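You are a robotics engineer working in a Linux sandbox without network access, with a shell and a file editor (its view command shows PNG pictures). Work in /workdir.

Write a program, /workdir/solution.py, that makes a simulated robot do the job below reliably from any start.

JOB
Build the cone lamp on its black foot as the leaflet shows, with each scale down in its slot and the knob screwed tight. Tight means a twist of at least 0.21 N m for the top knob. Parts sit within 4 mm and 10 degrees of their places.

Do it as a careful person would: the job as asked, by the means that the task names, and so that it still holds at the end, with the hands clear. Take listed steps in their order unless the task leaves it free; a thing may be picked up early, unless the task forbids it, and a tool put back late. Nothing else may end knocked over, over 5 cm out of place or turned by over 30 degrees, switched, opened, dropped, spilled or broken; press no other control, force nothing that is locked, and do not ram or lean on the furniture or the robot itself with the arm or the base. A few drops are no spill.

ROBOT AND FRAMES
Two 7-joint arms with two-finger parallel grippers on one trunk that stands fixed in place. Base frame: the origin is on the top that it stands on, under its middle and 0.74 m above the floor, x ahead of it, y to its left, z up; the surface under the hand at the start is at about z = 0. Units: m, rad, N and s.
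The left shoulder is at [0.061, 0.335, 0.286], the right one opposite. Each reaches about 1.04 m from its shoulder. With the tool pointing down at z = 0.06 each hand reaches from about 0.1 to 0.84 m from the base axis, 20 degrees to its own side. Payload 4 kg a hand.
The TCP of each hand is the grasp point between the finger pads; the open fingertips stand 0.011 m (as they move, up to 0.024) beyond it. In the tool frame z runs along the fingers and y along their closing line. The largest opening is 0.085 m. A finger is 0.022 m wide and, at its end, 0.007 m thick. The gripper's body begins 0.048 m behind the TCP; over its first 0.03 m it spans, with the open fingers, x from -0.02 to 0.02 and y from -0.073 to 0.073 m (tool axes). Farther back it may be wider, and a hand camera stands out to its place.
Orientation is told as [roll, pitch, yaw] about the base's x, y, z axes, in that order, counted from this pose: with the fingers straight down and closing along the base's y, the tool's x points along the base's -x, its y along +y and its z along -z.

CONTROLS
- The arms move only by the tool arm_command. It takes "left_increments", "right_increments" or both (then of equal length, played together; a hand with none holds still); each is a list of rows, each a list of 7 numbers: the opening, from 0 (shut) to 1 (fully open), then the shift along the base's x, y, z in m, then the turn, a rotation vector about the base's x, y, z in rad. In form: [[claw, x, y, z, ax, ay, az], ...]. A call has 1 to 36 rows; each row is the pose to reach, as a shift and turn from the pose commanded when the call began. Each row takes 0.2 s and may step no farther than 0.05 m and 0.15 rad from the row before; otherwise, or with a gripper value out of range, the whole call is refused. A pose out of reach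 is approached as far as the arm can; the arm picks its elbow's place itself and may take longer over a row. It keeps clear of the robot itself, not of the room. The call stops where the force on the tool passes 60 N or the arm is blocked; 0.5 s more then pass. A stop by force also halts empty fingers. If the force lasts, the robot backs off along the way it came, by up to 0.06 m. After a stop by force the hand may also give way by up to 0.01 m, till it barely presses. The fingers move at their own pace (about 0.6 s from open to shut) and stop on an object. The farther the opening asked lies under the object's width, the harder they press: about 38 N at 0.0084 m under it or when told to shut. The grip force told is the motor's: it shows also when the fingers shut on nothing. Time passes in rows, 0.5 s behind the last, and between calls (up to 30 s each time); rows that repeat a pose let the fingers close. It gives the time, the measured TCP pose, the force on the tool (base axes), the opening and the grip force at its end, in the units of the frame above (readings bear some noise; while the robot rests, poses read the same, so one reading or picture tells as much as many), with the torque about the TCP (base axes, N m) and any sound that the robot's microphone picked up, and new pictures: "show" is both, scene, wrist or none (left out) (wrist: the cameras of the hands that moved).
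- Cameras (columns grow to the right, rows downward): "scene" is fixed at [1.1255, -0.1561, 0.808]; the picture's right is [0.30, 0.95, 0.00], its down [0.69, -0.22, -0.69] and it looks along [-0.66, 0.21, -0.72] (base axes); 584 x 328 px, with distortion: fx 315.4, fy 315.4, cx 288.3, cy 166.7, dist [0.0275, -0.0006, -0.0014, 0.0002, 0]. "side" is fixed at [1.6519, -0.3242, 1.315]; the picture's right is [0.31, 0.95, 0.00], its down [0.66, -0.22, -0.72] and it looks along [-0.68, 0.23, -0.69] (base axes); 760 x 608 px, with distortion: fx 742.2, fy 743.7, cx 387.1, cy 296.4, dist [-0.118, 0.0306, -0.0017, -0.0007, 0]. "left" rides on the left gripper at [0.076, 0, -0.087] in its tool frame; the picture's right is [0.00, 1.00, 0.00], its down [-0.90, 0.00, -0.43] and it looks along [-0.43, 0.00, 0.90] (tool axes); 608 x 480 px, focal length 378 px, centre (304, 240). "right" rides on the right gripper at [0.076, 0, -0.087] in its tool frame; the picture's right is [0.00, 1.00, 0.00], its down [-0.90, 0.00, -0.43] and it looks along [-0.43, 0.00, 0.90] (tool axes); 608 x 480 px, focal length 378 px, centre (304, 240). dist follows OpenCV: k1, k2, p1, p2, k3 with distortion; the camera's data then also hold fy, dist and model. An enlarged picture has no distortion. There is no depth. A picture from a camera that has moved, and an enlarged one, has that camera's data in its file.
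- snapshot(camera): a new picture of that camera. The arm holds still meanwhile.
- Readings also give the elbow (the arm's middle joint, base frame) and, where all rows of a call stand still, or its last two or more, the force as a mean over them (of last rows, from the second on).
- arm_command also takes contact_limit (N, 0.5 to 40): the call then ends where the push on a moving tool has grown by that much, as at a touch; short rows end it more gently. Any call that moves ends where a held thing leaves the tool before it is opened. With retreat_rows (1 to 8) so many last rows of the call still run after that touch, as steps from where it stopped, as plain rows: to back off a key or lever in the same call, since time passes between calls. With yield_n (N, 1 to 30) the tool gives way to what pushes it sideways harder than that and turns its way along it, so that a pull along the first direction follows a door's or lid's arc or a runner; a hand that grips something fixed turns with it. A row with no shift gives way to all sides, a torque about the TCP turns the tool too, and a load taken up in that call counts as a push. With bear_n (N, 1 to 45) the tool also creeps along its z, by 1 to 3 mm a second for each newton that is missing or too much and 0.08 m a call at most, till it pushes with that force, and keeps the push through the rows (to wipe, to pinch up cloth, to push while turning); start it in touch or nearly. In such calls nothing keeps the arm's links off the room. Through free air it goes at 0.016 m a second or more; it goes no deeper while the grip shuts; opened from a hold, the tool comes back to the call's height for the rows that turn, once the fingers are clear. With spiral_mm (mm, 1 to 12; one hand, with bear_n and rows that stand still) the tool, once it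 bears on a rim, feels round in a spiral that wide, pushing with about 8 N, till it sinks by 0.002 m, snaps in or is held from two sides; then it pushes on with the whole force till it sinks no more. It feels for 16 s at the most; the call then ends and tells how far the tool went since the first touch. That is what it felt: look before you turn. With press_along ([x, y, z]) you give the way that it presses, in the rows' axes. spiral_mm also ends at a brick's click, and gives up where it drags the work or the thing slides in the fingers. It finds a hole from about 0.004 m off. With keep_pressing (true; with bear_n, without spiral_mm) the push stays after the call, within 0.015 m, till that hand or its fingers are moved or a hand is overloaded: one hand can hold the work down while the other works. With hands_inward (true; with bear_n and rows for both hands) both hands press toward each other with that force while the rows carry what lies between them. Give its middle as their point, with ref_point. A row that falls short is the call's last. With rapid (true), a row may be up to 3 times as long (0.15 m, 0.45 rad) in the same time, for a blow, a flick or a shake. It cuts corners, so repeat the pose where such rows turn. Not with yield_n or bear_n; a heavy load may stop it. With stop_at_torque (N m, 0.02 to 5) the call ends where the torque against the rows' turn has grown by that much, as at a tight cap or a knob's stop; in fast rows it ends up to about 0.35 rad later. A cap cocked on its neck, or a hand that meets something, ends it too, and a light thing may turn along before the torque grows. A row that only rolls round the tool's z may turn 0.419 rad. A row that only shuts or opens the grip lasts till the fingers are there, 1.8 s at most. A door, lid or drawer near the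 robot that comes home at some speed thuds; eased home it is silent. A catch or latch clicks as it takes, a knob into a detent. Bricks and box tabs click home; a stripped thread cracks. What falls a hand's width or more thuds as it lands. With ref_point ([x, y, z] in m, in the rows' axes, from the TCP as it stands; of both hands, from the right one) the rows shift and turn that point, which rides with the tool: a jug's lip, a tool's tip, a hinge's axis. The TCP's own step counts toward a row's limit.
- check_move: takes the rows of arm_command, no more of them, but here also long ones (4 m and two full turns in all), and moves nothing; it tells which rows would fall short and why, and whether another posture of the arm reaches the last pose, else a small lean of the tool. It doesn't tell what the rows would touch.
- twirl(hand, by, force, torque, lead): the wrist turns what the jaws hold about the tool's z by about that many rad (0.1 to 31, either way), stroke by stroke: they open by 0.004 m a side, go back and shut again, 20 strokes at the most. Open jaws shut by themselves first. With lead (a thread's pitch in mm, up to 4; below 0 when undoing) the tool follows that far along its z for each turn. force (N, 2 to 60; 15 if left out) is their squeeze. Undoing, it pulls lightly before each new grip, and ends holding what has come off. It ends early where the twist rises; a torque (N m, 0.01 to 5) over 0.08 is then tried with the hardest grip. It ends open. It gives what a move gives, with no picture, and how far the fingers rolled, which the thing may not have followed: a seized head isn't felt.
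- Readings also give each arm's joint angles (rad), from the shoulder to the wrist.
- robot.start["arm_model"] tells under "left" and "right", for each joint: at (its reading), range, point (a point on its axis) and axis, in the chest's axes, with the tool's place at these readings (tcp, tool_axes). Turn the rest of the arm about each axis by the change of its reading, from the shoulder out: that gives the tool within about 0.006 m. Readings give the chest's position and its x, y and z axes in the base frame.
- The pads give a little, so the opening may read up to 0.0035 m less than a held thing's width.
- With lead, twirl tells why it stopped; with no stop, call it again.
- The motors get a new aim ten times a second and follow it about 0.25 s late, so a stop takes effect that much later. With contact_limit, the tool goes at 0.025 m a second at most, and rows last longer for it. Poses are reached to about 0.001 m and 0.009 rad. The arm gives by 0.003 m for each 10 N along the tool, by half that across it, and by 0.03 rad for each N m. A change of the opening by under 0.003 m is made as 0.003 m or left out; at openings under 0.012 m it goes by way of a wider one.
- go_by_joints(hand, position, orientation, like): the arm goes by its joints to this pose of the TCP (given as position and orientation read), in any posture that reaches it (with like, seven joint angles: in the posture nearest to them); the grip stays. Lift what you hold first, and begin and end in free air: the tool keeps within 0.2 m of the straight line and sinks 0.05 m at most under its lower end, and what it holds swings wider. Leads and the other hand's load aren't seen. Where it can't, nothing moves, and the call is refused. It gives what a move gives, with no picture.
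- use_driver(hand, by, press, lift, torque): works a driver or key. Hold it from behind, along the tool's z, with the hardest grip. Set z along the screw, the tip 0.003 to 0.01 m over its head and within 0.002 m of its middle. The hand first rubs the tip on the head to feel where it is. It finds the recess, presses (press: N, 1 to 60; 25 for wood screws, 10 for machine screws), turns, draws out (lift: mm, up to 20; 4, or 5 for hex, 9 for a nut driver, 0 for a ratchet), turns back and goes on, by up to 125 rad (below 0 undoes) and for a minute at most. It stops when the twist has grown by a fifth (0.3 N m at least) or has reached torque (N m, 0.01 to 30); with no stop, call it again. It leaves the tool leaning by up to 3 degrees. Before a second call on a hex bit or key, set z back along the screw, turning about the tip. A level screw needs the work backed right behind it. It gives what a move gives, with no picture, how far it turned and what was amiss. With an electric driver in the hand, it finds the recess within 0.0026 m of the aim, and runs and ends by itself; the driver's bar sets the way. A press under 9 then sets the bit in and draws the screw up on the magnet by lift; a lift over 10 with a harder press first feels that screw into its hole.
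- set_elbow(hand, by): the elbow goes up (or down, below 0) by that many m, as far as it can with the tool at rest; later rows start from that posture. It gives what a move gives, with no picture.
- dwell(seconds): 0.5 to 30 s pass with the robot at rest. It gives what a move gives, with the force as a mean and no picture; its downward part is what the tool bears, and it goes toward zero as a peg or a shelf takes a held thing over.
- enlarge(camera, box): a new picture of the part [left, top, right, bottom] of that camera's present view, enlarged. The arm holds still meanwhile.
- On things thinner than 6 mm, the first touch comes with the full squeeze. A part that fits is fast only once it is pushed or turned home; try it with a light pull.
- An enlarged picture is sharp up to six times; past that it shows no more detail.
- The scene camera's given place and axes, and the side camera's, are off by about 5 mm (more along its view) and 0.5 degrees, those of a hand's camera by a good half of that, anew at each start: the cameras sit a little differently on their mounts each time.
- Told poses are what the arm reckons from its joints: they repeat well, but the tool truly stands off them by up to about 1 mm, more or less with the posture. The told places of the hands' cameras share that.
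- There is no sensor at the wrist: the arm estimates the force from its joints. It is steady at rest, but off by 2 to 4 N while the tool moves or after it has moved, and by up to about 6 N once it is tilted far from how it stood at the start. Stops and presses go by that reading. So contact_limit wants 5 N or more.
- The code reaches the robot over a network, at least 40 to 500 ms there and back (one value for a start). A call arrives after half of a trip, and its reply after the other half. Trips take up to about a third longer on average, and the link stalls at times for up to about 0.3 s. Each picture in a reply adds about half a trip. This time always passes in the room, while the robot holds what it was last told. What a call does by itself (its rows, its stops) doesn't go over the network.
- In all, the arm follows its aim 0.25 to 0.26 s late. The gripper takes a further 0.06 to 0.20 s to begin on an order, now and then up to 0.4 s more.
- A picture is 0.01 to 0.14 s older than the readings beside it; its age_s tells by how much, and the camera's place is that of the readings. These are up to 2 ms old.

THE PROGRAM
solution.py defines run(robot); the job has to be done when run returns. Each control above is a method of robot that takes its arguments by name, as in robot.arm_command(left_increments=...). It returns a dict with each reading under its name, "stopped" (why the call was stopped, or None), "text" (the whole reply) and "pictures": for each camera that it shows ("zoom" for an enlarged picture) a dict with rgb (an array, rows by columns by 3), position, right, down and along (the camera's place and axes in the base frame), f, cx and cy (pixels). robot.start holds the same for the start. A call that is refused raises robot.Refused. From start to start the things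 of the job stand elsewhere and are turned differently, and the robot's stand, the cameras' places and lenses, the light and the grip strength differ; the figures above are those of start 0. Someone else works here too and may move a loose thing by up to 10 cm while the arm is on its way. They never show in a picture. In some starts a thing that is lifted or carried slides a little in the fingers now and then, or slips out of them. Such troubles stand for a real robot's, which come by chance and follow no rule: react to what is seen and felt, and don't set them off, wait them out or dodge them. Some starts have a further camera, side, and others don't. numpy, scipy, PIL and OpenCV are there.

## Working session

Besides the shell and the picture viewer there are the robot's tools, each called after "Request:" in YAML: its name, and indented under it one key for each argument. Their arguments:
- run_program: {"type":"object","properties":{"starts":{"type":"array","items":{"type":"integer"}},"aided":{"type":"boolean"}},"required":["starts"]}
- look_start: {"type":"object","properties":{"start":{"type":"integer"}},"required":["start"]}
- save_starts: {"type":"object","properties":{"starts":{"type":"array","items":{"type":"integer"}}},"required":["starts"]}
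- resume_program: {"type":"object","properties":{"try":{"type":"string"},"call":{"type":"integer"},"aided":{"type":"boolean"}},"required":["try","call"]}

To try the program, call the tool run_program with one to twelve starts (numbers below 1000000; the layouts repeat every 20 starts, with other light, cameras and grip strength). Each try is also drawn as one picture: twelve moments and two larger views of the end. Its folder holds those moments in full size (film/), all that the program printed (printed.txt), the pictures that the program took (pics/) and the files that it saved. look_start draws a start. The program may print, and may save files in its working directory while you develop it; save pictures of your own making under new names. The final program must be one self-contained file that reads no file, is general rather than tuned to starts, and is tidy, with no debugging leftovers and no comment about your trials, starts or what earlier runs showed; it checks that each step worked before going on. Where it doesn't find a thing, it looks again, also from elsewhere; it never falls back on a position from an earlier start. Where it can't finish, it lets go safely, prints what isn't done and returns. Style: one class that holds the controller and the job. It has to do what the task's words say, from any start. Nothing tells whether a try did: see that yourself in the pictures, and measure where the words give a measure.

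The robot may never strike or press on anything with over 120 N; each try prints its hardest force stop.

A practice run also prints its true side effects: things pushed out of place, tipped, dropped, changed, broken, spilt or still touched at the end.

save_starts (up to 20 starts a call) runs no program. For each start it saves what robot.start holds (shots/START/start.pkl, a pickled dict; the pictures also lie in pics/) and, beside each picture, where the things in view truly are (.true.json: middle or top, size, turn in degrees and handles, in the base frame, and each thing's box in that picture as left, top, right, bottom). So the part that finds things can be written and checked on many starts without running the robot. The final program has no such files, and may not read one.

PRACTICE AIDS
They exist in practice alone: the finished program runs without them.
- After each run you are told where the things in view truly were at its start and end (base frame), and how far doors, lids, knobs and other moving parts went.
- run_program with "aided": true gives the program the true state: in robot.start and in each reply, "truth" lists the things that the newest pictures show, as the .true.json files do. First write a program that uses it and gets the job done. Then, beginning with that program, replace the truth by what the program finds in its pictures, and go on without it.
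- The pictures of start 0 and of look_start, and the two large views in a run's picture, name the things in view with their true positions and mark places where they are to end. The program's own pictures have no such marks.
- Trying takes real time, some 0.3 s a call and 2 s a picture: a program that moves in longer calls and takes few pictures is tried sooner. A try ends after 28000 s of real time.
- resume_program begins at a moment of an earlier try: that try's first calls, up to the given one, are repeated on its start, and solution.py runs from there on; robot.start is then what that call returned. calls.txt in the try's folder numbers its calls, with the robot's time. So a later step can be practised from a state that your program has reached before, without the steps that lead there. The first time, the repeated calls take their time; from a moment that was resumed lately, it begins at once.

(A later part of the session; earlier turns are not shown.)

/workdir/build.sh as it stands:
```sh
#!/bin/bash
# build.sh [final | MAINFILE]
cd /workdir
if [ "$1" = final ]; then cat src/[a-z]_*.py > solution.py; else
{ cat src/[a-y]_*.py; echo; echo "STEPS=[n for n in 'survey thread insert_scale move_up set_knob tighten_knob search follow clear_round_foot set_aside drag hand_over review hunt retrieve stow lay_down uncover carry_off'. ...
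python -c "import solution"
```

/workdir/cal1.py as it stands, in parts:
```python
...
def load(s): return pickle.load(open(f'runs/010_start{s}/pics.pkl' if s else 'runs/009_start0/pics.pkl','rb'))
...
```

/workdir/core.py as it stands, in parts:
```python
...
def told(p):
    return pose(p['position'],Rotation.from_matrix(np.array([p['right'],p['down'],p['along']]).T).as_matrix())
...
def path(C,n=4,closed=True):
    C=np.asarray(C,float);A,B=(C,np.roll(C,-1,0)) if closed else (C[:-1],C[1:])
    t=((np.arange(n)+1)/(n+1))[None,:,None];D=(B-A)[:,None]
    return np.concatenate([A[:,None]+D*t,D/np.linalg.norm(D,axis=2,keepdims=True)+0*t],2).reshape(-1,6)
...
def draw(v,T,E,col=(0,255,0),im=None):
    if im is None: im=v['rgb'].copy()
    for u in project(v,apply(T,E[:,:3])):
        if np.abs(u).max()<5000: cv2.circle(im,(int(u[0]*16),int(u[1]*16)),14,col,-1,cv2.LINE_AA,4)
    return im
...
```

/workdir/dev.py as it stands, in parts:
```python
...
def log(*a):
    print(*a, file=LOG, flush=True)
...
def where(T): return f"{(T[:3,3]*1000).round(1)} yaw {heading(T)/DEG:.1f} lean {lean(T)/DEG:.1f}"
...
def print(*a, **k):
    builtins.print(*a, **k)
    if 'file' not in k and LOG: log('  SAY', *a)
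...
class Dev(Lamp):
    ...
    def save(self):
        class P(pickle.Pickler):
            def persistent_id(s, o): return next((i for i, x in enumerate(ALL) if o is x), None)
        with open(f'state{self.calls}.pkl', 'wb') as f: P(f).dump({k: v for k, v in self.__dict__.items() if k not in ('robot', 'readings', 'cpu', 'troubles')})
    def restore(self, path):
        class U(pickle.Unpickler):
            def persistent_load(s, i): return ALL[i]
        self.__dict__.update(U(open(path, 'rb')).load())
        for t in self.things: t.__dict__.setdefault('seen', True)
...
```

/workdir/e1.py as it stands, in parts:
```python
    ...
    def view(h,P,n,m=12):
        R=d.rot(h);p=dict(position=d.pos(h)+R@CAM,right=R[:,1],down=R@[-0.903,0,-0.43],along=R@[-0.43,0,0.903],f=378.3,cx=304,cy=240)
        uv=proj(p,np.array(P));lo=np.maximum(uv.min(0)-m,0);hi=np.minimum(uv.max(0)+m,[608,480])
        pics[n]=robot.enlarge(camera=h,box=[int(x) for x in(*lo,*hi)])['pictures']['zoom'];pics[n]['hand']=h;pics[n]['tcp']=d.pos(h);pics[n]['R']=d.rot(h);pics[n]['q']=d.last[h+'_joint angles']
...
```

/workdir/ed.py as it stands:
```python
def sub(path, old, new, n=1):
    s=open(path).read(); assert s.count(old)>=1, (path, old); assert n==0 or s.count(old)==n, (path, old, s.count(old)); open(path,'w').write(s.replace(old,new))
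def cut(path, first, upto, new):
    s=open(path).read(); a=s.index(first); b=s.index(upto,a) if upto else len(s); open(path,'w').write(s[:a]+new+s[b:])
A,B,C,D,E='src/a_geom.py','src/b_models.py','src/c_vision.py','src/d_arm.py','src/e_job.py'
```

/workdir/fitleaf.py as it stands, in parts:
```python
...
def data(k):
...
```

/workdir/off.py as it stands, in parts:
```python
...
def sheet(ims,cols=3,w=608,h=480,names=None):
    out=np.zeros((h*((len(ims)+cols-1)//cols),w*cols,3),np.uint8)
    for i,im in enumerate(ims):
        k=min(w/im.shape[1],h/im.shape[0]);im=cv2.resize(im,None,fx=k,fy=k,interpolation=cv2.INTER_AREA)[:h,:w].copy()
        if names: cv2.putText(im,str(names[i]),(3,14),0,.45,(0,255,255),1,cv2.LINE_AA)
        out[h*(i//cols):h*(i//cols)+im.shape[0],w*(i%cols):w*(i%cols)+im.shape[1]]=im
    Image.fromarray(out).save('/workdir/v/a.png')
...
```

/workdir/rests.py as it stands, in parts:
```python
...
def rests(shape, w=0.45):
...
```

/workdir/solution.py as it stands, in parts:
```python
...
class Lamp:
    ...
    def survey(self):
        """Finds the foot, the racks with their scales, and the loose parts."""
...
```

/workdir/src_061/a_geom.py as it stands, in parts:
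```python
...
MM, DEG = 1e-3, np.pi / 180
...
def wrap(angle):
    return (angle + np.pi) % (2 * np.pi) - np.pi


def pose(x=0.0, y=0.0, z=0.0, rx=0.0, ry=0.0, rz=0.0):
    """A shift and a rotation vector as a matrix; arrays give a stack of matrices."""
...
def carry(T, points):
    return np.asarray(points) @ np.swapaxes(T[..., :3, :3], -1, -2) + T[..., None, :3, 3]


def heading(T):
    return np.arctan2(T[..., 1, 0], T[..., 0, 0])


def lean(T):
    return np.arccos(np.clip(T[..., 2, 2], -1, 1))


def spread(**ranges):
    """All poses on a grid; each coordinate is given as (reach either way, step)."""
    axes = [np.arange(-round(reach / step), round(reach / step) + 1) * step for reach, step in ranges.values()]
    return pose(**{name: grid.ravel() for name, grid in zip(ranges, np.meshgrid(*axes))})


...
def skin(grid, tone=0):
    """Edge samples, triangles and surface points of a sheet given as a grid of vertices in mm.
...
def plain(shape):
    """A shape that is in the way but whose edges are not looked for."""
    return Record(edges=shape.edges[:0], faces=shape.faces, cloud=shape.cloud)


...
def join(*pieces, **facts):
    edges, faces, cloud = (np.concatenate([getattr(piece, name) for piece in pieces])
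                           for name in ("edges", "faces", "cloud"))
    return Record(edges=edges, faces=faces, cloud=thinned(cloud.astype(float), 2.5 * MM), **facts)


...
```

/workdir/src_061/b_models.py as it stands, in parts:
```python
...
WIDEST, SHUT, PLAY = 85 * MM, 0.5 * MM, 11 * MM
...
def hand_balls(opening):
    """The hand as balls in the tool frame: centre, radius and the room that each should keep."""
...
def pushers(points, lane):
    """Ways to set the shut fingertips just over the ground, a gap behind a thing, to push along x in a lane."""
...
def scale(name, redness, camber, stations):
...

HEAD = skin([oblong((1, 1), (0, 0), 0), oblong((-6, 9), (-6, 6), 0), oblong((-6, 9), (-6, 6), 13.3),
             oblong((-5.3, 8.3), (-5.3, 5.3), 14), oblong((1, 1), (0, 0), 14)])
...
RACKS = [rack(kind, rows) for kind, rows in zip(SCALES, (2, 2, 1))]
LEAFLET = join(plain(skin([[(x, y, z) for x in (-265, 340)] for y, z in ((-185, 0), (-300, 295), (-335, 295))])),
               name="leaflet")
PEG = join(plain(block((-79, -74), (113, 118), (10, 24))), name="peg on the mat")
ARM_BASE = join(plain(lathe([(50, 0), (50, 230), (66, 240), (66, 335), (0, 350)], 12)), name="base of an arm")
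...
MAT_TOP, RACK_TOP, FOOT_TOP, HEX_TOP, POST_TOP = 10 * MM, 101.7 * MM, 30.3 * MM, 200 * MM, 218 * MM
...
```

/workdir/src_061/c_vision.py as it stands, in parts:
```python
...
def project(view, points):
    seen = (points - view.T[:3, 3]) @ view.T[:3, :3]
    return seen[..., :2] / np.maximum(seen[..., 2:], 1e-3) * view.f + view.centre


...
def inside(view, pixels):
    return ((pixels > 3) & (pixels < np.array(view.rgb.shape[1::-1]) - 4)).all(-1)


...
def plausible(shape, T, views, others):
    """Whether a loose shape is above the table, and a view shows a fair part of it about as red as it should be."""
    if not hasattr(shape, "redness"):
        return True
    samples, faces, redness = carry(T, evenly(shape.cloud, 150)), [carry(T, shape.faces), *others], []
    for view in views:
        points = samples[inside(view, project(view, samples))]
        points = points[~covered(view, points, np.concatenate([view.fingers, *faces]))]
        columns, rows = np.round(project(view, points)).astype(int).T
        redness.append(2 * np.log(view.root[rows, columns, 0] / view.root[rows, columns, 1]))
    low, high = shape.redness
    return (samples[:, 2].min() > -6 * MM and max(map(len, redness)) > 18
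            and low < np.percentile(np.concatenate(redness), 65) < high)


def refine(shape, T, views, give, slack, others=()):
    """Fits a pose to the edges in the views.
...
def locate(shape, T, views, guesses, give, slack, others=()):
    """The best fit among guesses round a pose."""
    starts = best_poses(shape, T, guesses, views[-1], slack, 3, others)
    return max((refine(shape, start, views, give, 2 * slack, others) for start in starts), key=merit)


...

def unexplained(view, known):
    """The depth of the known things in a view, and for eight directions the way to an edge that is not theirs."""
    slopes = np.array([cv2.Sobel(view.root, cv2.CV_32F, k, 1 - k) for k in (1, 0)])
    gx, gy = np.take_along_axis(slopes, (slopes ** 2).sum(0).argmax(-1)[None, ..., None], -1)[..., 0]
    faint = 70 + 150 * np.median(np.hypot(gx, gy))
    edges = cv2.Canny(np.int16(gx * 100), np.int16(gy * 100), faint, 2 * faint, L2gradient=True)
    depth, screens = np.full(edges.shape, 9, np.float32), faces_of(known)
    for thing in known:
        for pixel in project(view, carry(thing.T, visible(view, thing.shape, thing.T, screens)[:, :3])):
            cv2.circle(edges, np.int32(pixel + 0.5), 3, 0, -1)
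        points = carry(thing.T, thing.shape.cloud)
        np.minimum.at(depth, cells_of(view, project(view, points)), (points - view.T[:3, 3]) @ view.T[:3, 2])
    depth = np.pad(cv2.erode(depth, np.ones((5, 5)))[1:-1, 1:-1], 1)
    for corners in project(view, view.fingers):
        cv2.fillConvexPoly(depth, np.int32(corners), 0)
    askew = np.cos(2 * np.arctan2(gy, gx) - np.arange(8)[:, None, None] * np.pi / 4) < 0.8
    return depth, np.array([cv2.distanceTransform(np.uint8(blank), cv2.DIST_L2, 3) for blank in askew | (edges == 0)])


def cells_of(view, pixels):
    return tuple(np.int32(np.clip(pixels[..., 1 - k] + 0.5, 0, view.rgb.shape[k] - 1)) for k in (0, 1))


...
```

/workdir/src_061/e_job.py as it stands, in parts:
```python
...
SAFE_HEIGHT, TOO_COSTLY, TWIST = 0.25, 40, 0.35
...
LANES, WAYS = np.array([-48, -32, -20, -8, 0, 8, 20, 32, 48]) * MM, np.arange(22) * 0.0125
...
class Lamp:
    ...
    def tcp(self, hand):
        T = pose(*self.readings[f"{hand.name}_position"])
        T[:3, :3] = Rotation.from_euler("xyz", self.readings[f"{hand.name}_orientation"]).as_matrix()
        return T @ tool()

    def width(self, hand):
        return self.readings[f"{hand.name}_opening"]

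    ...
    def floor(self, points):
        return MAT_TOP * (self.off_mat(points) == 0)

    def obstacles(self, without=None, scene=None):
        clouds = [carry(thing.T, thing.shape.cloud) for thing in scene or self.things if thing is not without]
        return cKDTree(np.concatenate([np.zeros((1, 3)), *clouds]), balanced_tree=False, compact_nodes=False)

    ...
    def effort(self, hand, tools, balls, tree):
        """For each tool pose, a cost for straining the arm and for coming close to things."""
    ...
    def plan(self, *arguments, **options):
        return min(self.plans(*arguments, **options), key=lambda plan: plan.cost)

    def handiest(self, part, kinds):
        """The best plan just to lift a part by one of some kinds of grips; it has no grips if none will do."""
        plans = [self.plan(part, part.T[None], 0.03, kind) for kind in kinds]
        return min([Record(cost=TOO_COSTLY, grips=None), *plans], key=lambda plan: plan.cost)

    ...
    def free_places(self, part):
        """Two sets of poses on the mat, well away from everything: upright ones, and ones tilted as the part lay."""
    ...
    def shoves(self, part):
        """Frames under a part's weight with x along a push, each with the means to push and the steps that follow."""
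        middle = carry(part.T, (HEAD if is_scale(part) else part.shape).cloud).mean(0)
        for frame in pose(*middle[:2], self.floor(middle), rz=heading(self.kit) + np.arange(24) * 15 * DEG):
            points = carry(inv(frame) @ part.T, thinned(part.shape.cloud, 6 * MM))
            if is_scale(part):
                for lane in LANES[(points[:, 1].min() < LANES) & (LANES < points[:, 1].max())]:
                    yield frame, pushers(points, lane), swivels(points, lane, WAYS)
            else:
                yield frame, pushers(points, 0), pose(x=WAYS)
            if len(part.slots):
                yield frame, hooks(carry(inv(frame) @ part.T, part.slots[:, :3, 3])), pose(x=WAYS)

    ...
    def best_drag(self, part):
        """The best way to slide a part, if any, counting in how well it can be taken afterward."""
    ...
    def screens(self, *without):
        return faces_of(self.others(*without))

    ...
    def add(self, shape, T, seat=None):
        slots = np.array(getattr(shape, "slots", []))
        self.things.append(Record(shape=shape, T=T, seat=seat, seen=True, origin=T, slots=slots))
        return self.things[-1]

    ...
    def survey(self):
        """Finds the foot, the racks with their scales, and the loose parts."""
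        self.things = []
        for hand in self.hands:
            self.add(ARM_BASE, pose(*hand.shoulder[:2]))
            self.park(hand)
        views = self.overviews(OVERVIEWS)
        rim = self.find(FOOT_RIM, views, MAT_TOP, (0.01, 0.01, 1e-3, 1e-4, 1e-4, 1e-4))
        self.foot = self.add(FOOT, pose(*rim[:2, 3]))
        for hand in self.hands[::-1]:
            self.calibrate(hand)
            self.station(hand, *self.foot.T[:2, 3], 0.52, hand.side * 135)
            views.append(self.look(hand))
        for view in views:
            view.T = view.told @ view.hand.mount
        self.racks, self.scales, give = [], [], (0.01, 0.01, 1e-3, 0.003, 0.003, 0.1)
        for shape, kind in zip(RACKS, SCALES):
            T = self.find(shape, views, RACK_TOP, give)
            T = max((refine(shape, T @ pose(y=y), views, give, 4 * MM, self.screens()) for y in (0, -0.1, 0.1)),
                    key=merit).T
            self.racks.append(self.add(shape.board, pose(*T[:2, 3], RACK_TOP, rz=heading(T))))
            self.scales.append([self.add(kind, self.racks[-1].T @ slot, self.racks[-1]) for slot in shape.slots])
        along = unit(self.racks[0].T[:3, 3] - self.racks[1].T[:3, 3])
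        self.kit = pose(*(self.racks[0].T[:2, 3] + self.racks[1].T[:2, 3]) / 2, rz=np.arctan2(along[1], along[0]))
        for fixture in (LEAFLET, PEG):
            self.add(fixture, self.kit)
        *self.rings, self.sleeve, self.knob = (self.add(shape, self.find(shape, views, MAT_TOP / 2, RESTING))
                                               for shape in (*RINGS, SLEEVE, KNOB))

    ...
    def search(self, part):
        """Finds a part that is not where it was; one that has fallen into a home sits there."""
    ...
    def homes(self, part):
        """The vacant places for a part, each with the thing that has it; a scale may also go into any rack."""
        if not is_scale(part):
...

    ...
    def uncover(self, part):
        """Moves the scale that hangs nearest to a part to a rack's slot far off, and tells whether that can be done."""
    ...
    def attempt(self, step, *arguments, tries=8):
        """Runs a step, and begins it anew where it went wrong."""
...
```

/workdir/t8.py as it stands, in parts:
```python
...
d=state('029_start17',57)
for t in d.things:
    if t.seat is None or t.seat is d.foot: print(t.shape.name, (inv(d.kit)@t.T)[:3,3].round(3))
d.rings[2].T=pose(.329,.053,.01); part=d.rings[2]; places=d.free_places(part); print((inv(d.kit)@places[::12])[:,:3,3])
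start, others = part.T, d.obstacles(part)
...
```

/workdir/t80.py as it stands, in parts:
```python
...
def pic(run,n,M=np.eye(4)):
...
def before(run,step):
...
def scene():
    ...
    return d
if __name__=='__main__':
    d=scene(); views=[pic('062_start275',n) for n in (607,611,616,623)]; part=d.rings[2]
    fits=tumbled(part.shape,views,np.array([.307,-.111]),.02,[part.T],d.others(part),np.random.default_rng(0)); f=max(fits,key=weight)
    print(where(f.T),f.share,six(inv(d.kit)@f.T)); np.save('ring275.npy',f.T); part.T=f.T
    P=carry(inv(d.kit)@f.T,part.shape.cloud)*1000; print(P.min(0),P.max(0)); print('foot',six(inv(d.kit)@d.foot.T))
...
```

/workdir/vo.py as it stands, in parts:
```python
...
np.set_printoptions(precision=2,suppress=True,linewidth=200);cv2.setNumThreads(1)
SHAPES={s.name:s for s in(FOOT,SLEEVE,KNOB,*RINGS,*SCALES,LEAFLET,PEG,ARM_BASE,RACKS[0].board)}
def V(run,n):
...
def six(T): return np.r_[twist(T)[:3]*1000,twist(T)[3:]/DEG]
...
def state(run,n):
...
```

```bash
cd /workdir; cat > t81.py <<'E'
from t80 import *
d=scene(); views=[pic('062_start275',n) for n in (607,611,616,623)]; part=d.rings[2]
best=[]
for v in views:
    G=np.array([pose(.307,-.111,.025)@pose(rz=heading(d.kit))@pose(rx=-a*DEG)@pose(rz=b*DEG)@pose(z=-.005) for a in range(40,75,3) for b in range(0,120,4)])
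    G=(spread(x=(.004,.002),y=(.004,.002),z=(.004,.002))[:,None]@G).reshape(-1,4,4)
    f=locate(part.shape,G[len(G)//2],[v],G,np.repeat([3*MM,.1],3),1.5*MM,d.screens(part,*[t for t in d.things if t.shape is LEAFLET])); best.append(f)
    g=refine(part.shape,f.T,[v],np.repeat([3*MM,.1],3),1.5*MM,d.screens(part))
    print(where(f.T),round(f.share,2),f.count,'with leaflet screen',round(g.share,2),g.count)
sheet([draw(v,part.shape,f.T) for v,f in zip(views,best)],4,380,300)
f=max(best,key=merit); T=f.T.copy(); T[:3,3]+=np.array([.307,-.111,.025])-(T@pose(z=.005))[:3,3]; np.save('ring275.npy',T); part.T=T
P=carry(inv(d.kit)@T,part.shape.cloud)*1000; print(P.min(0),P.max(0))
b=d.best_drag(part); print(d.handiest(part,[part.shape.grips]).cost, b and (b.cost,b.hooked))
balls,everything=hand_balls(0),d.obstacles()
for (frame,means,steps),hand in itertools.product(d.shoves(part),d.hands):
    e=d.effort(hand,frame@means.tools,balls,d.obstacles(part) if means.hooked else everything)
    if e.min()<(50 if means.hooked else 70): print(round(wrap(heading(frame)-heading(d.kit))/DEG),hand.name[0],'H'*means.hooked,e.min().round(1),round(180-lean(frame@means.tools[e.argmin()])/DEG),end=' | ')
E
time python t81.py
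```

```text
[ 306.7 -111.4   25.7] yaw 41.6 lean 52.5 0.81 204 with leaflet screen 0.81 204
[ 309.1 -112.5   26.8] yaw -40.4 lean 67.5 0.7 54 with leaflet screen 0.0 0
[ 303.8 -115.9   26.2] yaw 41.3 lean 52.7 0.82 204 with leaflet screen 0.83 193
[ 305.3 -108.4   25.1] yaw 41.4 lean 52.7 0.85 164 with leaflet screen 0.85 164
[ -65.76 -213.82   -1.07] [  -7.23 -171.19   50.5 ]
40 None
0 l  60.1 25 | 0 r  61.0 25 | 15 l  67.0 25 | 15 r  67.8 8 | 30 l  66.2 25 | 30 r  66.2 25 | 45 r  64.5 45 | 60 r  58.8 62 | 60 r H 4.4 35 | 75 l  69.9 14 | 75 r  5.1 62 | 90 r  0.7 62 | 90 r H 4.4 35 | 105 r  0.3 62 | 120 r  0.3 62 | 120 r H 2.4 35 | 135 l  69.4 25 | 135 r  1.0 45 | 135 l H 1.9 35 | 135 r H 1.0 35 | 150 l  66.4 25 | 150 r  4.5 45 | 150 r H 2.4 35 | 165 l  65.1 45 | 165 r  59.7 62 | 165 l H 1.9 35 | 165 r H 1.0 35 | -180 l  64.3 8 | -180 r  60.1 62 | -180 r H 2.4 35 | -165 l  57.3 0 | -165 r  58.0 0 | -165 l H 1.9 35 | -165 r H 1.0 35 | -150 r H 2.4 35 | -135 l H 1.9 35 | -135 r H 1.0 35 | -120 r H 2.4 35 | -105 r H 2.0 45 | -75 l H 2.0 35 | -75 r H 1.8 35 | -15 l  55.6 0 | -15 r  55.7 0 | 
real	0m14.131s
user	0m13.812s
sys	0m0.196s
```

View /workdir/v/a.png

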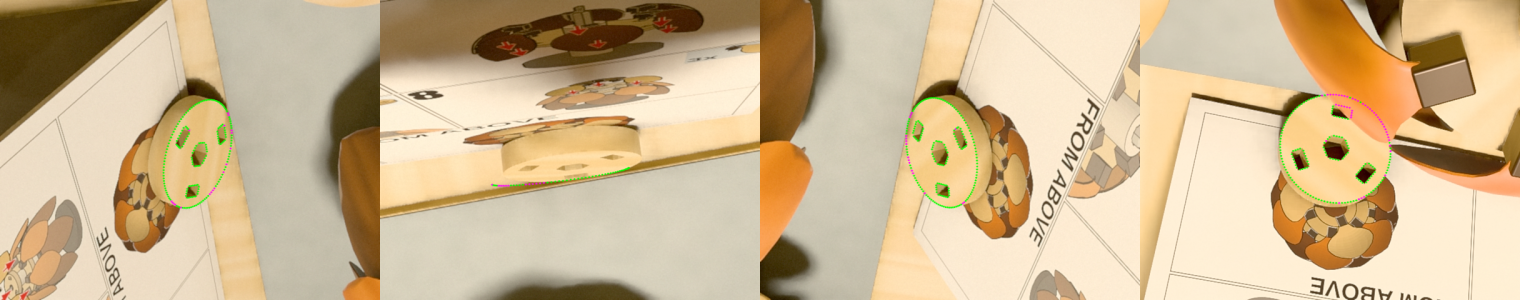

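```bash
cd /workdir; cat > t82.py <<'E'
import glob,re,collections,numpy as np
R=collections.defaultdict(list)
for f in sorted(glob.glob('runs/0[3-6]*/log.txt')):
    L=open(f).read().split('\n')
    for i,l in enumerate(L):
        m=re.match(r'DROP (.*?) \[ *([-\d.]+) +([-\d.]+) +([-\d.]+)',l)
        if not m: continue
        best=None
        for k in L[i+1:]:
            p=re.match(r'   proof .*lean ([\d.]+) kit \[\[ *([-\d.]+) +([-\d.]+) +([-\d.]+) *\]\].* ([-\d.]+)$',k)
            if p and (best is None or float(p[5])>best[4]): best=[float(x) for x in p.groups()]
            if k.startswith(('DROP','   plan')) and best or k.startswith('DROP'): break
        if best: R[m[1]].append((f.split('/')[1].replace('_start','/'),float(m[4]),*best))
for k,v in R.items():
    print(k,len(v),'behind mat:',[(r[0],round(r[1]),round(r[3]),round(r[4]),round(r[2])) for r in v if r[4]<-150 and r[6]>.35])
    print('   low on the mat:',' '.join(f'({r[3]:.0f},{r[4]:.0f})' for r in v if r[5]<60 and r[6]>.35 and 'scale' not in k))
E
python t82.py
```

```text
knob 36 behind mat: [('044/119', 343, 492, -425, 179)]
   low on the mat: (-105,-35) (-106,-34) (74,206) (492,-425) (154,26) (-86,62) (150,112) (-27,67) (-50,63) (20,122) (-28,85) (40,113) (-73,32) (-30,79) (-46,66) (-26,73) (97,-97) (-204,63) (-84,50) (17,-129) (-272,168) (-271,163) (-222,139) (199,-21) (-70,-121) (-133,232) (98,-119) (101,-122) (139,-141) (95,-115) (-268,129) (101,-120)
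small ring 23 behind mat: []
   low on the mat: (-65,85) (112,160) (-75,73) (199,-21) (-61,56) (-81,40) (-82,41) (80,-120) (-8,55) (76,73) (149,-51) (-12,65) (-87,52) (14,131) (-7,124) (-86,41) (-64,84) (14,117) (14,116) (16,116) (-12,76) (110,-66)
large ring 7 behind mat: []
   low on the mat: (176,84) (43,-64) (176,85) (176,84) (176,84) (177,181)
large scale 13 behind mat: []
   low on the mat: 
medium scale 18 behind mat: []
   low on the mat: 
sleeve 14 behind mat: [('050/139', 250, -156, -185, 90)]
   low on the mat: (-156,-185) (71,168) (197,156) (176,284) (42,40) (80,-34) (-14,23) (-0,-40) (-79,82) (-43,36) (87,186) (106,57)
medium ring 3 behind mat: []
   low on the mat: (142,-126) (124,-109)
small scale 3 behind mat: []
   low on the mat: 
```

```bash
cd /workdir; cat > t83.py <<'E'
from t80 import *
import multiprocessing as mp
def chain(d,part):
    out=''
    places=d.places(part); rise=POST_TOP+.014-places[0,2,3]
    for k in range(6):
        if d.plan(part,d.foot.T@places,rise).cost<TOO_COSTLY: return out+'.'
        if min(d.plan(part,P,.03).cost for P in d.free_places(part))<TOO_COSTLY: return out+'s'
        if d.handiest(part,part.shape.makeshifts).grips: return out+'h'
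        b=d.best_drag(part)
        if b: out+='H' if b.hooked else 'p'; part.T=b.poses[-1]; continue
        def mv(scale,homes,goal): scale.seat,scale.T=homes[0][0],homes[0][0].T@homes[0][1]
        d.move_up=mv
        if not d.uncover(part): return out+'X'
        out+='u'
    return out+'X'
def stage(name):
    d=before('054_start215',{'ring':'thread small ring','knob':'set_knob'}[name])
    for h in d.hands: d.add(ARM_BASE,pose(*h.shoulder[:2]))
    part=d.rings[2] if name=='ring' else d.knob
    return d,part
def job(a):
    name,x,y,seed=a; d,part=stage(name); rng=np.random.default_rng(seed)
    rest=part.shape.rests[-1][0]; c=carry(rest,part.shape.cloud).mean(0)
    part.T=d.kit@pose(x*MM,y*MM,0,rz=rng.uniform(0,6.3))@pose(*-c[:2])@rest; part.T[2,3]+=d.floor(part.T[:3,3])[0]
    if d.obstacles(part).query(carry(part.T,part.shape.cloud))[0].min()<2*MM or np.hypot(x,y+40)<56: return '#'
    return chain(d,part)
if __name__=='__main__':
    name=sys.argv[1]; X=eval(sys.argv[2]); Y=eval(sys.argv[3])
    with mp.Pool(2) as p:
        print('     '+''.join(f'{x:6d}' for x in X))
        for y in Y: print(f'{y:5d}'+''.join(f'{r:>6s}' for r in p.map(job,[(name,x,y,abs(x*7+y)) for x in X],1)),flush=True)
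E
time timeout 570 python t83.py ring "range(-145,126,30)" "range(80,-171,-35)"
```

```text
       -145  -115   -85   -55   -25     5    35    65    95   125
   80    u.     .     .     .     .     .     .     .     .     .
   45   uu.    H.    H.     .     .     #     .     .     .     .
   10  uuH.   uH.    H.     #     #     #     #     #     .     .
  -25 uuuH. uuupX     #     #     #     #     #     #     .     .
  -60   uuX   uuX     #     #     #     #     #     #     .     .
  -95  upuX   uuX   uuX     #     #     #     #     #     .     .
 -130     .     .   puX     .    uX     X     .     .     .     .
 -165     #     #     #     #     #     #     #     #     #     #
real	4m37.784s
user	8m35.755s
sys	0m5.707s
```

```bash
cd /workdir; python - <<'E'
from ed import *
sub('t83.py',"    part=d.rings[2] if","    for t in d.things:\n        if t.shape is LEAFLET: t.T=t.T@pose(y=-float(os.environ.get('BACK',0))*MM)\n    part=d.rings[2] if")
E
time BACK=35 timeout 570 python t83.py ring "range(-145,36,30)" "(-25,-60,-95,-130)"
```

```text
       -145  -115   -85   -55   -25     5    35
  -25 uuuH.uuupHHX     #     #     #     #     #
  -60  uHH.   uuX     #     #     #     #     #
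  -95   uH.   uH.  upuX     #     #     #     #
 -130     .     .    p.     .   uH.    H.     .
real	3m21.547s
user	5m27.452s
sys	0m3.012s
```

```bash
cd /workdir; cat > t84.py <<'E'
from vo import *
import re,collections
def leaflet_edge(view, kit):
    lines = pose(0.02, -0.225) @ spread(y=(0.044, 2 * MM), rz=(0.24, 0.02))
    blueness = np.log(view.root[..., 2] / view.root[..., 0])
    paper, wood = (blueness[cells_of(view, project(view, carry(kit @ lines, np.linspace((-0.1, y, 0), (0.1, y, 0)))))]
                   for y in (-4 * MM, 4 * MM))
    s=np.percentile(paper - wood,30, axis=1)
    return lines[s.argmax()],s.max()
R=collections.defaultdict(list)
for f in sorted(glob.glob('runs/0[345]*/log.txt')):
    m=re.search(r'clear_round_foot  #(\d+)',open(f).read()); r=f.split('/')[1]
    if m and open(f).read(6)=='survey' and os.path.exists(f'runs/{r}/v15.pkl') and int(r[:3])>=32 and os.path.exists(f'runs/{r}/state{m[1]}.pkl'):
        d=state(r,int(m[1])); o=[]
        for k in (9,15):
            v=V(r,k); v.T=v.told@d.hands[v.hand=='right'].mount; T,s=leaflet_edge(v,d.kit); o.append(f'{T[1,3]*1000:.0f}/{heading(T)/DEG:.0f}/{s*100:.0f}')
        R[int(r.split('start')[1])%20].append(','.join(o))
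for k in sorted(R): print(k,*R[k][:6])
E
time python t84.py
```

```text
0 -243/-1/20,-243/-1/14 -243/-1/20,-241/-1/13 -241/-1/19,-243/-1/12 -243/-1/19,-241/-1/14 -243/-1/21,-243/-1/14 -243/-1/19,-241/-1/14
1 -209/6/18,-209/6/13 -209/5/19,-209/5/13 -209/6/19,-209/5/13 -209/6/19,-209/6/13 -209/6/19,-207/6/12 -209/5/19,-209/6/13
2 -197/0/17,-199/0/13 -199/0/17,-197/0/13 -199/0/17,-197/0/10 -199/0/17,-199/0/12
3 -243/-7/20,-243/-6/14 -241/-6/21,-243/-6/13 -243/-6/22,-243/-6/14 -243/-6/22,-241/-7/14 -241/-7/21,-243/-6/14
4 -191/-1/17,-191/-1/13 -191/0/17,-191/-1/12 -191/0/17,-191/-1/12 -191/-1/17,-191/0/12 -189/-1/16,-191/-1/12
5 -237/9/19,-235/9/13 -235/9/20,-235/9/14 -235/9/20,-235/9/15 -235/9/20,-235/8/13 -235/9/19,-237/9/14
6 -223/-8/20,-223/-8/14 -223/-8/20,-223/-8/14 -223/-8/20,-223/-8/13
7 -211/-6/18,-211/-6/12 -211/-6/18,-211/-6/12 -211/-5/18,-211/-5/13 -211/-6/19,-211/-5/12 -211/-6/18,-211/-6/11
8 -231/-9/21,-231/-9/13 -231/-9/18,-233/-9/11
9 -207/0/18,-207/0/13 -207/-1/17,-207/0/12 -207/-1/17,-207/0/12 -207/0/19,-207/-1/11 -209/-1/19,-207/0/13 -207/0/18,-209/-1/12
10 -205/1/17,-205/0/12 -205/1/17,-205/1/12 -207/0/18,-205/0/12
11 -213/-3/21,-213/-5/14 -213/-3/20,-213/-3/12 -215/-5/19,-213/-3/13 -215/-5/19,-213/-5/13
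12 -195/0/18,-195/0/11 -195/0/17,-195/0/11 -195/-1/16,-195/0/10
13 -235/-7/21,-235/-6/14 -235/-6/22,-235/-7/14 -235/-6/21,-235/-7/13 -235/-6/20,-235/-6/14 -235/-6/20,-235/-6/13 -235/-6/21,-235/-6/14
14 -199/-3/18,-199/-2/12 -199/-3/17,-201/-2/12
15 -195/-2/18,-193/-2/12 -195/-2/17,-193/-2/12
16 -223/-2/18,-225/-1/12 -223/-2/19,-223/-2/13 -223/-2/20,-223/-2/14 -223/-2/19,-223/-2/13
17 -209/5/19,-211/5/13 -211/5/19,-211/5/13 -211/5/19,-211/5/13 -211/5/18,-211/5/12
18 -233/-8/19,-233/-7/13 -231/-8/20,-233/-7/13 -233/-8/19,-233/-7/12
19 -205/3/17,-205/5/12 -205/5/18,-205/3/12 -205/5/19,-205/3/12
real	0m3.777s
user	0m3.546s
sys	0m0.180s
```

```bash
cd /workdir; cat > t85.py <<'E'
exec(open('t84.py').read().split('R=coll')[0])
from t80 import before
for r in ('054_start215','052_start160','052_start169','052_start176','052_start172'):
    d=before(r,'clear_round_foot'); vs=[V(r,k) for k in (9,1,2,3,15)]
    for v in vs: v.T=v.told@d.hands[v.hand=='right'].mount
    T,s=leaflet_edge(vs[0],d.kit); x,h=np.meshgrid(np.arange(-.08,.12,.002),np.arange(.01,.25,.002)); P=np.c_[x.ravel(),0*x.ravel(),h.ravel()]
    out=[]
    for ln in np.arange(10,36,1.):
      for dy in np.arange(-8,9,2):
        Q=carry(d.kit@T@pose(y=dy*MM,rx=ln*DEG),P); S=[]
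        for v in vs[1:]:
            px=project(v,Q); S.append((v.root[...,2][cells_of(v,px)],inside(v,px)))
        c=[np.corrcoef(a[m&n],b[m&n])[0,1] for (a,m),(b,n) in itertools.combinations(S,2) if (m&n).sum()>1500]
        out.append((np.mean(c).round(2),ln,dy,len(c)))
    print(r,six(T)[[1,5]],[float(x) for x in max(out)])
E
time python t85.py
```

```text
054_start215 [-195.     -2.29] [0.99, 27.0, 0.0, 1.0]
052_start160 [-243.     -1.15] [0.99, 33.0, 6.0, 1.0]
052_start169 [-209.     -1.15] [0.98, 32.0, 8.0, 1.0]
052_start176 [-223.     -2.29] [0.99, 34.0, 8.0, 1.0]
052_start172 [-195.     -1.15] [0.99, 35.0, 8.0, 1.0]
real	0m5.118s
user	0m5.013s
sys	0m0.092s
```

```bash
cd /workdir; sed -i 's/np.arange(-8,9,2)/(0,)/' t85.py; python t85.py; cat t32.py
```

```text
054_start215 [-195.     -2.29] [0.99, 27.0, 0.0, 1.0]
052_start160 [-243.     -1.15] [0.99, 23.0, 0.0, 1.0]
052_start169 [-209.     -1.15] [0.97, 28.0, 0.0, 1.0]
052_start176 [-223.     -2.29] [0.99, 27.0, 0.0, 1.0]
052_start172 [-195.     -1.15] [0.99, 27.0, 0.0, 1.0]
from vo import *
import re,time, multiprocessing as mp
runs={}
for f in sorted(glob.glob('runs/0[234]*/log.txt')):
    m=re.search(r'clear_round_foot  #(\d+)',open(f).read()); r=f.split('/')[1]
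    if m and int(r[:3])>=32 and os.path.exists(f'runs/{r}/state{m[1]}.pkl'): runs[int(r.split('start')[1])%20]=(r,int(m[1]))
runs[20]=('050_start125',162)
def job(k):
    d=state(*runs[k]); out=f'{k:2d} {runs[k][0]:13s}'
    goals=d.foot.T@pose(z=POST_TOP,rz=np.arange(12)*30*DEG)
    for tier,part in enumerate((*d.rings[1:],d.knob),1):
        later=d.others(d.sleeve, *d.rings[:tier], *itertools.chain(*d.scales[:tier]))+[Record(shape=SHADE,T=d.foot.T)]
        c=d.plan(part,goals,.01,scene=later).cost; out+=f' | {part.shape.name[:5]} {c:.1f}'
        if c>5:
            c=d.plan(part,np.concatenate(d.free_places(part)),.03).cost; out+=f' aside {c:.1f}'
            if c>10:
                b=min(d.drags(part),key=lambda c:c.cost); out+=f' ms {bool(d.makeshift(part))} drag {b.cost:.1f} {b.hooked} {(b.way@d.kit[:3,:3]*1000).round()[:2]}'
    out+=f' | sleeve {d.plan(d.sleeve,np.concatenate([goals,goals@pose(z=SLEEVE.height,rx=np.pi)]),.01).cost:.1f} large {d.plan(d.rings[0],goals,.01,scene=d.others(d.sleeve)).cost:.1f}'
    return out
if __name__=='__main__':
    with mp.Pool(os.cpu_count()) as p: print('\n'.join(p.map(job,sorted(runs),1)))
```

```bash
cd /workdir; cat > e74.py <<'E'
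from ed import *
old='''LEAFLET = join(plain(skin([[(x, y, z) for x in (-265, 340)] for y, z in ((-185, 0), (-300, 295), (-335, 295))])),
               name="leaflet")
'''
sub(B,old,'')
sub('dev.py','ALL = [',old+'ALL = [')
sub('vo.py','SHAPES={',old+'SHAPES={')
sub(B,'''HEAD = skin(''','''def leaflet(edge):
    """The room that the leaflet may take behind the mat, from a pose along its lower edge."""
    x, y, _ = carry(edge, np.linspace((-0.285, 0, 0), (0.32, 0, 0), 7)).T / MM
    rows = [np.c_[x, np.minimum(y, -188) - back, np.full(7, z)] for back, z in ((-3, 0), (130, 295), (155, 295))]
    return join(plain(skin(rows)), name="leaflet")


HEAD = skin(''')
sub(C,'''def unexplained(''','''def paper_edge(views, kit):
    """The pose in the kit's frame along which the table turns from wood to paper; in doubt, one nearer to the mat."""
    lines = pose(0.02, -0.225) @ spread(y=(0.044, 2 * MM), rz=(0.24, 0.02))
    sides = [carry(kit @ lines, np.linspace((-0.1, y, 0), (0.1, y, 0))) for y in (-4 * MM, 4 * MM)]
    scores = lines[:, 1, 3] / 2
    for view in views:
        blueness = np.log(view.root[..., 2] / view.root[..., 0])
        paper, wood = (blueness[cells_of(view, project(view, side))] for side in sides)
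        scores += np.percentile(paper - wood, 30, axis=1)
    return lines[scores.argmax()]


def unexplained(''')
sub(E,'''        for fixture in (LEAFLET, PEG):''','''        for fixture in (leaflet(paper_edge(over_foot, self.kit)), PEG):''')
sub(E,'''        for view in views:
            view.T = view.told @ view.hand.mount
        self.racks, self.scales, give = [], [], (0.01, 0.01, 1e-3, 0.003, 0.003, 0.1)''','''        for view in views:
            view.T = view.told @ view.hand.mount
        self.racks, self.scales, over_foot, give = [], [], views[-2:], (0.01, 0.01, 1e-3, 0.003, 0.003, 0.1)''')
sub(E,'''        for frame in pose(*middle[:2], self.floor(middle), rz=heading(self.kit) + np.arange(24) * 15 * DEG):
''','''        levels, yaws = np.union1d(self.floor(middle), MAT_TOP), heading(self.kit) + np.arange(24) * 15 * DEG
        for frame in pose(*middle[:2], levels, rz=yaws[:, None]).reshape(-1, 4, 4):
''')
sub(E,'''                yield frame, pushers(points, 0), pose(x=WAYS)
''','''                for lane in LANES[3:6]:
                    yield frame, pushers(points, lane), pose(x=WAYS)
''')
E
python e74.py; cat >> vo.py <<'E'
def releaf(d,run):
    vs=[V(run,k) for k in (9,15)]
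    for v in vs: v.T=v.told@d.hands[v.hand=='right'].mount
    for t in d.things:
        if t.shape is LEAFLET: t.shape=leaflet(paper_edge(vs,d.kit))
    if not any(t.shape is ARM_BASE for t in d.things):
        for h in d.hands: d.add(ARM_BASE,pose(*h.shoulder[:2]))
    return d
E
cat > t86.py <<'E'
from t83 import *
d=releaf(scene(),'054_start215'); part=d.rings[2]; part.T=np.load('ring275.npy')
balls,everything=hand_balls(0),d.obstacles()
for (frame,means,steps),hand in itertools.product(d.shoves(part),d.hands):
    a=round(wrap(heading(frame)-heading(d.kit))/DEG)
    if means.hooked or abs(a) not in (0,180): continue
    e=d.effort(hand,frame@means.tools,balls,everything); T=frame@means.tools[e.argmin()]
    c=carry(T,balls[:,:3]); g,i=everything.query(c); g-=balls[:,3]; k=np.argmin(g/balls[:,4])
    print(a,hand.name[0],'z',frame[2,3],e.min().round(1),'tilt',round(180-lean(T)/DEG),'ball',(balls[k,:4]*1000).round(),'gap',round(g[k]*1000,1),(carry(inv(d.kit),everything.data[i[k]])[0]*1000).round())
t=time.time(); print(chain(d,part),six(inv(d.kit)@part.T),time.time()-t)
E
time python t86.py
```

```text
0 l z 0.0 73.8 tilt 14 ball [  95.   12. -108.   15.] gap -11.8 [ -88. -258.  157.]
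0 r z 0.0 74.5 tilt 25 ball [ 7. -4. 21.  4.] gap -1.8 [ -85. -192.    9.]
0 l z 0.0 65.8 tilt 25 ball [ 0.  4. 21.  4.] gap -1.2 [ -92. -192.    9.]
0 r z 0.0 65.8 tilt 25 ball [ 0.  4. 21.  4.] gap -1.2 [ -92. -192.    9.]
0 l z 0.0 4.1 tilt 25 ball [ -42.  -14. -118.   17.] gap 1.0 [-77. -79. 115.]
0 r z 0.0 4.9 tilt 25 ball [ -42.  -14. -118.   17.] gap 1.0 [-77. -79. 115.]
0 l z 0.01 57.2 tilt 25 ball [6. 8. 6. 7.] gap -0.8 [-101. -204.   37.]
0 r z 0.01 58.1 tilt 25 ball [6. 8. 6. 7.] gap -0.8 [-101. -204.   37.]
0 l z 0.01 1.3 tilt 25 ball [ 7.  4. 21.  4.] gap 0.7 [ -82. -200.   28.]
0 r z 0.01 2.1 tilt 25 ball [ 7.  4. 21.  4.] gap 0.7 [ -82. -200.   28.]
0 l z 0.01 1.0 tilt 14 ball [  7. -55. -64.   7.] gap 2.9 [ -57. -235.  101.]
0 r z 0.01 0.9 tilt 14 ball [  7. -55. -64.   7.] gap 2.9 [ -57. -235.  101.]
-180 l z 0.0 55.6 tilt 0 ball [ -7.  55. -64.   7.] gap -0.2 [  56. -235.   92.]
-180 r z 0.0 55.7 tilt 0 ball [ -7.  55. -64.   7.] gap -0.2 [  56. -235.   92.]
-180 l z 0.0 60.8 tilt 25 ball [ 0.  4. 21.  4.] gap -0.7 [  12. -196.    9.]
-180 r z 0.0 56.2 tilt 62 ball [  7.  55. -64.   7.] gap -0.4 [  53. -105.   62.]
-180 l z 0.0 65.3 tilt 0 ball [ 7.  4. -8.  4.] gap -2.2 [   3. -208.   37.]
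-180 r z 0.0 61.1 tilt 62 ball [-7. -4. 21.  4.] gap -0.7 [  19. -196.    9.]
-180 l z 0.01 0.4 tilt 0 ball [ -7.  55. -64.   7.] gap 3.8 [  56. -239.  101.]
-180 r z 0.01 0.4 tilt 0 ball [ -7.  55. -64.   7.] gap 3.8 [  56. -239.  101.]
-180 l z 0.01 1.2 tilt 25 ball [  7. -55. -64.   7.] gap 2.6 [  29. -114.   93.]
-180 r z 0.01 1.2 tilt 25 ball [  7. -55. -64.   7.] gap 2.6 [  29. -114.   93.]
-180 l z 0.01 61.8 tilt 25 ball [ 0. -4. 21.  4.] gap -0.8 [  25. -201.   18.]
-180 r z 0.01 61.8 tilt 25 ball [ 0.  4. 21.  4.] gap -0.8 [  25. -201.   18.]
pH. [ 119.81 -127.35   21.97  -39.02   42.4    79.38] 86.45726275444031
real	1m29.451s
user	1m28.431s
sys	0m0.976s
```

```bash
cd /workdir; cat > x20.py <<'E'
def MAIN(d):
    d.survey(); d.calls=0; d.save()
E
./build.sh x20.py
```

```text
(no output)
```

Request:
resume_program:
  try: "062_start275"
  call: 1

```text
start 275: the program ran to its end; ended at 112 s after 80 calls; force stops 0; side effects: none; picture: runs/063_start275/film.png
truly, at the start (base frame, m): light sleeve middle [0.61, 0.09, 0.052], turned 43.0 degrees; large lamp ring middle [0.639, -0.039, 0.029], turned 16.0 degrees; large veneer scale middle [0.743, -0.135, 0.069], turned 135.0 degrees; large veneer scale middle [0.673, -0.206, 0.069], turned 135.0 degrees; large veneer scale middle [0.602, -0.277, 0.069], turned 135.0 degrees; large veneer scale middle [0.791, -0.183, 0.069], turned -45.0 degrees; large veneer scale middle [0.72, -0.253, 0.069], turned -45.0 degrees; large veneer scale middle [0.65, -0.324, 0.069], turned -45.0 degrees; medium lamp ring middle [0.509, -0.165, 0.027], turned -101.0 degrees; medium veneer scale middle [0.28, 0.328, 0.078], turned 135.0 degrees; medium veneer scale middle [0.209, 0.258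, 0.078], turned 135.0 degrees; medium veneer scale middle [0.138, 0.187, 0.078], turned 135.0 degrees; medium veneer scale middle [0.335, 0.273, 0.078], turned -45.0 degrees; medium veneer scale middle [0.265, 0.202, 0.078], turned -45.0 degrees; medium veneer scale middle [0.194, 0.131, 0.078], turned -45.0 degrees; small lamp ring middle [0.387, 0.315, 0.014], turned 11.0 degrees
truly, at the end (base frame, m): light sleeve middle [0.61, 0.09, 0.052], turned 43.0 degrees; large lamp ring middle [0.639, -0.039, 0.029], turned 16.0 degrees; large veneer scale middle [0.743, -0.135, 0.069], turned 135.0 degrees; large veneer scale middle [0.673, -0.206, 0.069], turned 135.0 degrees; large veneer scale middle [0.602, -0.277, 0.069], turned 135.0 degrees; large veneer scale middle [0.791, -0.183, 0.069], turned -45.0 degrees; large veneer scale middle [0.72, -0.253, 0.069], turned -45.0 degrees; large veneer scale middle [0.65, -0.324, 0.069], turned -45.0 degrees; medium lamp ring middle [0.509, -0.165, 0.027], turned -101.0 degrees; medium veneer scale middle [0.28, 0.328, 0.078], turned 135.0 degrees; medium veneer scale middle [0.209, 0.258, 0.078], turned 135.0 degrees; medium veneer scale middle [0.138, 0.187, 0.078], turned 135.0 degrees; medium veneer scale middle [0.335, 0.273, 0.078], turned -45.0 degrees; medium veneer scale middle [0.265, 0.202, 0.078], turned -45.0 degrees; medium veneer scale middle [0.194, 0.131, 0.078], turned -45.0 degrees; small lamp ring middle [0.387, 0.315, 0.014], turned 11.0 degrees
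```

```bash
cd /workdir; sed -n '1,/^def MAIN/p' x14.py | head -n -1 > inj.py; cat >> inj.py <<'E'
def pretend(d,yaws):
    for h in d.hands: h.aim,h.trust,h.opening,h.load=d.tcp(h),1,min(d.width(h),WIDEST),None
    for part,yaw in zip((d.sleeve,*d.rings),(0,*yaws)):
        part.T=pose(*d.foot.T[:2,3],d.places(part)[0,2,3],rz=yaw*DEG); part.seat=d.foot; d.things.sort(key=lambda t:t is part)
    for ring,scales,_ in zip(d.rings,d.scales,yaws):
        for s,slot in zip(scales,ring.slots): s.T,s.seat=ring.T@slot,ring
E
cat inj.py - > x21.py <<'E'
def MAIN(d):
    d.restore('/workdir/runs/063_start275/state0.pkl'); pretend(d,(16,16)); part=d.rings[2]
    part.T=pose(.342,.03,MAT_TOP); part.seen=False
    d.attempt(d.thread,part,tries=4)
E
./build.sh x21.py
```

```text
(no output)
```

Request:
resume_program:
  try: "062_start275"
  call: 521

```text
start 275: the program ran to its end; ended at 1291 s after 204 calls; force stops 0; side effects: none; picture: runs/064_start275/film.png
truly, at the start (base frame, m): light sleeve middle [0.61, 0.09, 0.052], turned 43.0 degrees; large lamp ring middle [0.639, -0.039, 0.029], turned 16.0 degrees; large veneer scale middle [0.743, -0.135, 0.069], turned 135.0 degrees; large veneer scale middle [0.673, -0.206, 0.069], turned 135.0 degrees; large veneer scale middle [0.602, -0.277, 0.069], turned 135.0 degrees; large veneer scale middle [0.791, -0.183, 0.069], turned -45.0 degrees; large veneer scale middle [0.72, -0.253, 0.069], turned -45.0 degrees; large veneer scale middle [0.65, -0.324, 0.069], turned -45.0 degrees; medium lamp ring middle [0.509, -0.165, 0.027], turned -101.0 degrees; medium veneer scale middle [0.28, 0.328, 0.078], turned 135.0 degrees; medium veneer scale middle [0.209, 0.258, 0.078], turned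 135.0 degrees; medium veneer scale middle [0.138, 0.187, 0.078], turned 135.0 degrees; medium veneer scale middle [0.335, 0.273, 0.078], turned -45.0 degrees; medium veneer scale middle [0.265, 0.202, 0.078], turned -45.0 degrees; medium veneer scale middle [0.194, 0.131, 0.078], turned -45.0 degrees; small lamp ring middle [0.387, 0.315, 0.014], turned 11.0 degrees
truly, at the end (base frame, m): light sleeve middle [0.438, -0.028, 0.072], turned 20.0 degrees; large lamp ring middle [0.439, -0.028, 0.134], turned 16.0 degrees; large veneer scale middle [0.378, -0.046, 0.092], turned -163.0 degrees; large veneer scale middle [0.454, 0.034, 0.092], turned 76.0 degrees; large veneer scale middle [0.5, -0.011, 0.092], turned 16.0 degrees; large veneer scale middle [0.393, 0.016, 0.092], turned 137.0 degrees; large veneer scale middle [0.423, -0.09, 0.092], turned -104.0 degrees; large veneer scale middle [0.485, -0.073, 0.092], turned -44.0 degrees; medium lamp ring middle [0.438, -0.028, 0.172], turned -164.0 degrees; medium veneer scale middle [0.455, -0.086, 0.141], turned -74.0 degrees; medium veneer scale middle [0.479, 0.014, 0.141], turned 46.0 degrees; medium veneer scale middle [0.422, 0.028, 0.141], turned 107.0 degrees; medium veneer scale middle [0.381, -0.014, 0.141], turned 165.0 degrees; medium veneer scale middle [0.397, -0.07, 0.141], turned -136.0 degrees; medium veneer scale middle [0.496, -0.043, 0.141], turned -15.0 degrees; small lamp ring middle [0.307, -0.115, 0.023], turned -65.0 degrees
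Trying again: there is no way to bring the small ring to its place.
Trying again: there is no way to bring the small ring to its place.
Trying again: there is no way to bring the small ring to its place.
EXC RuntimeError: there is no way to bring the small ring to its place
```

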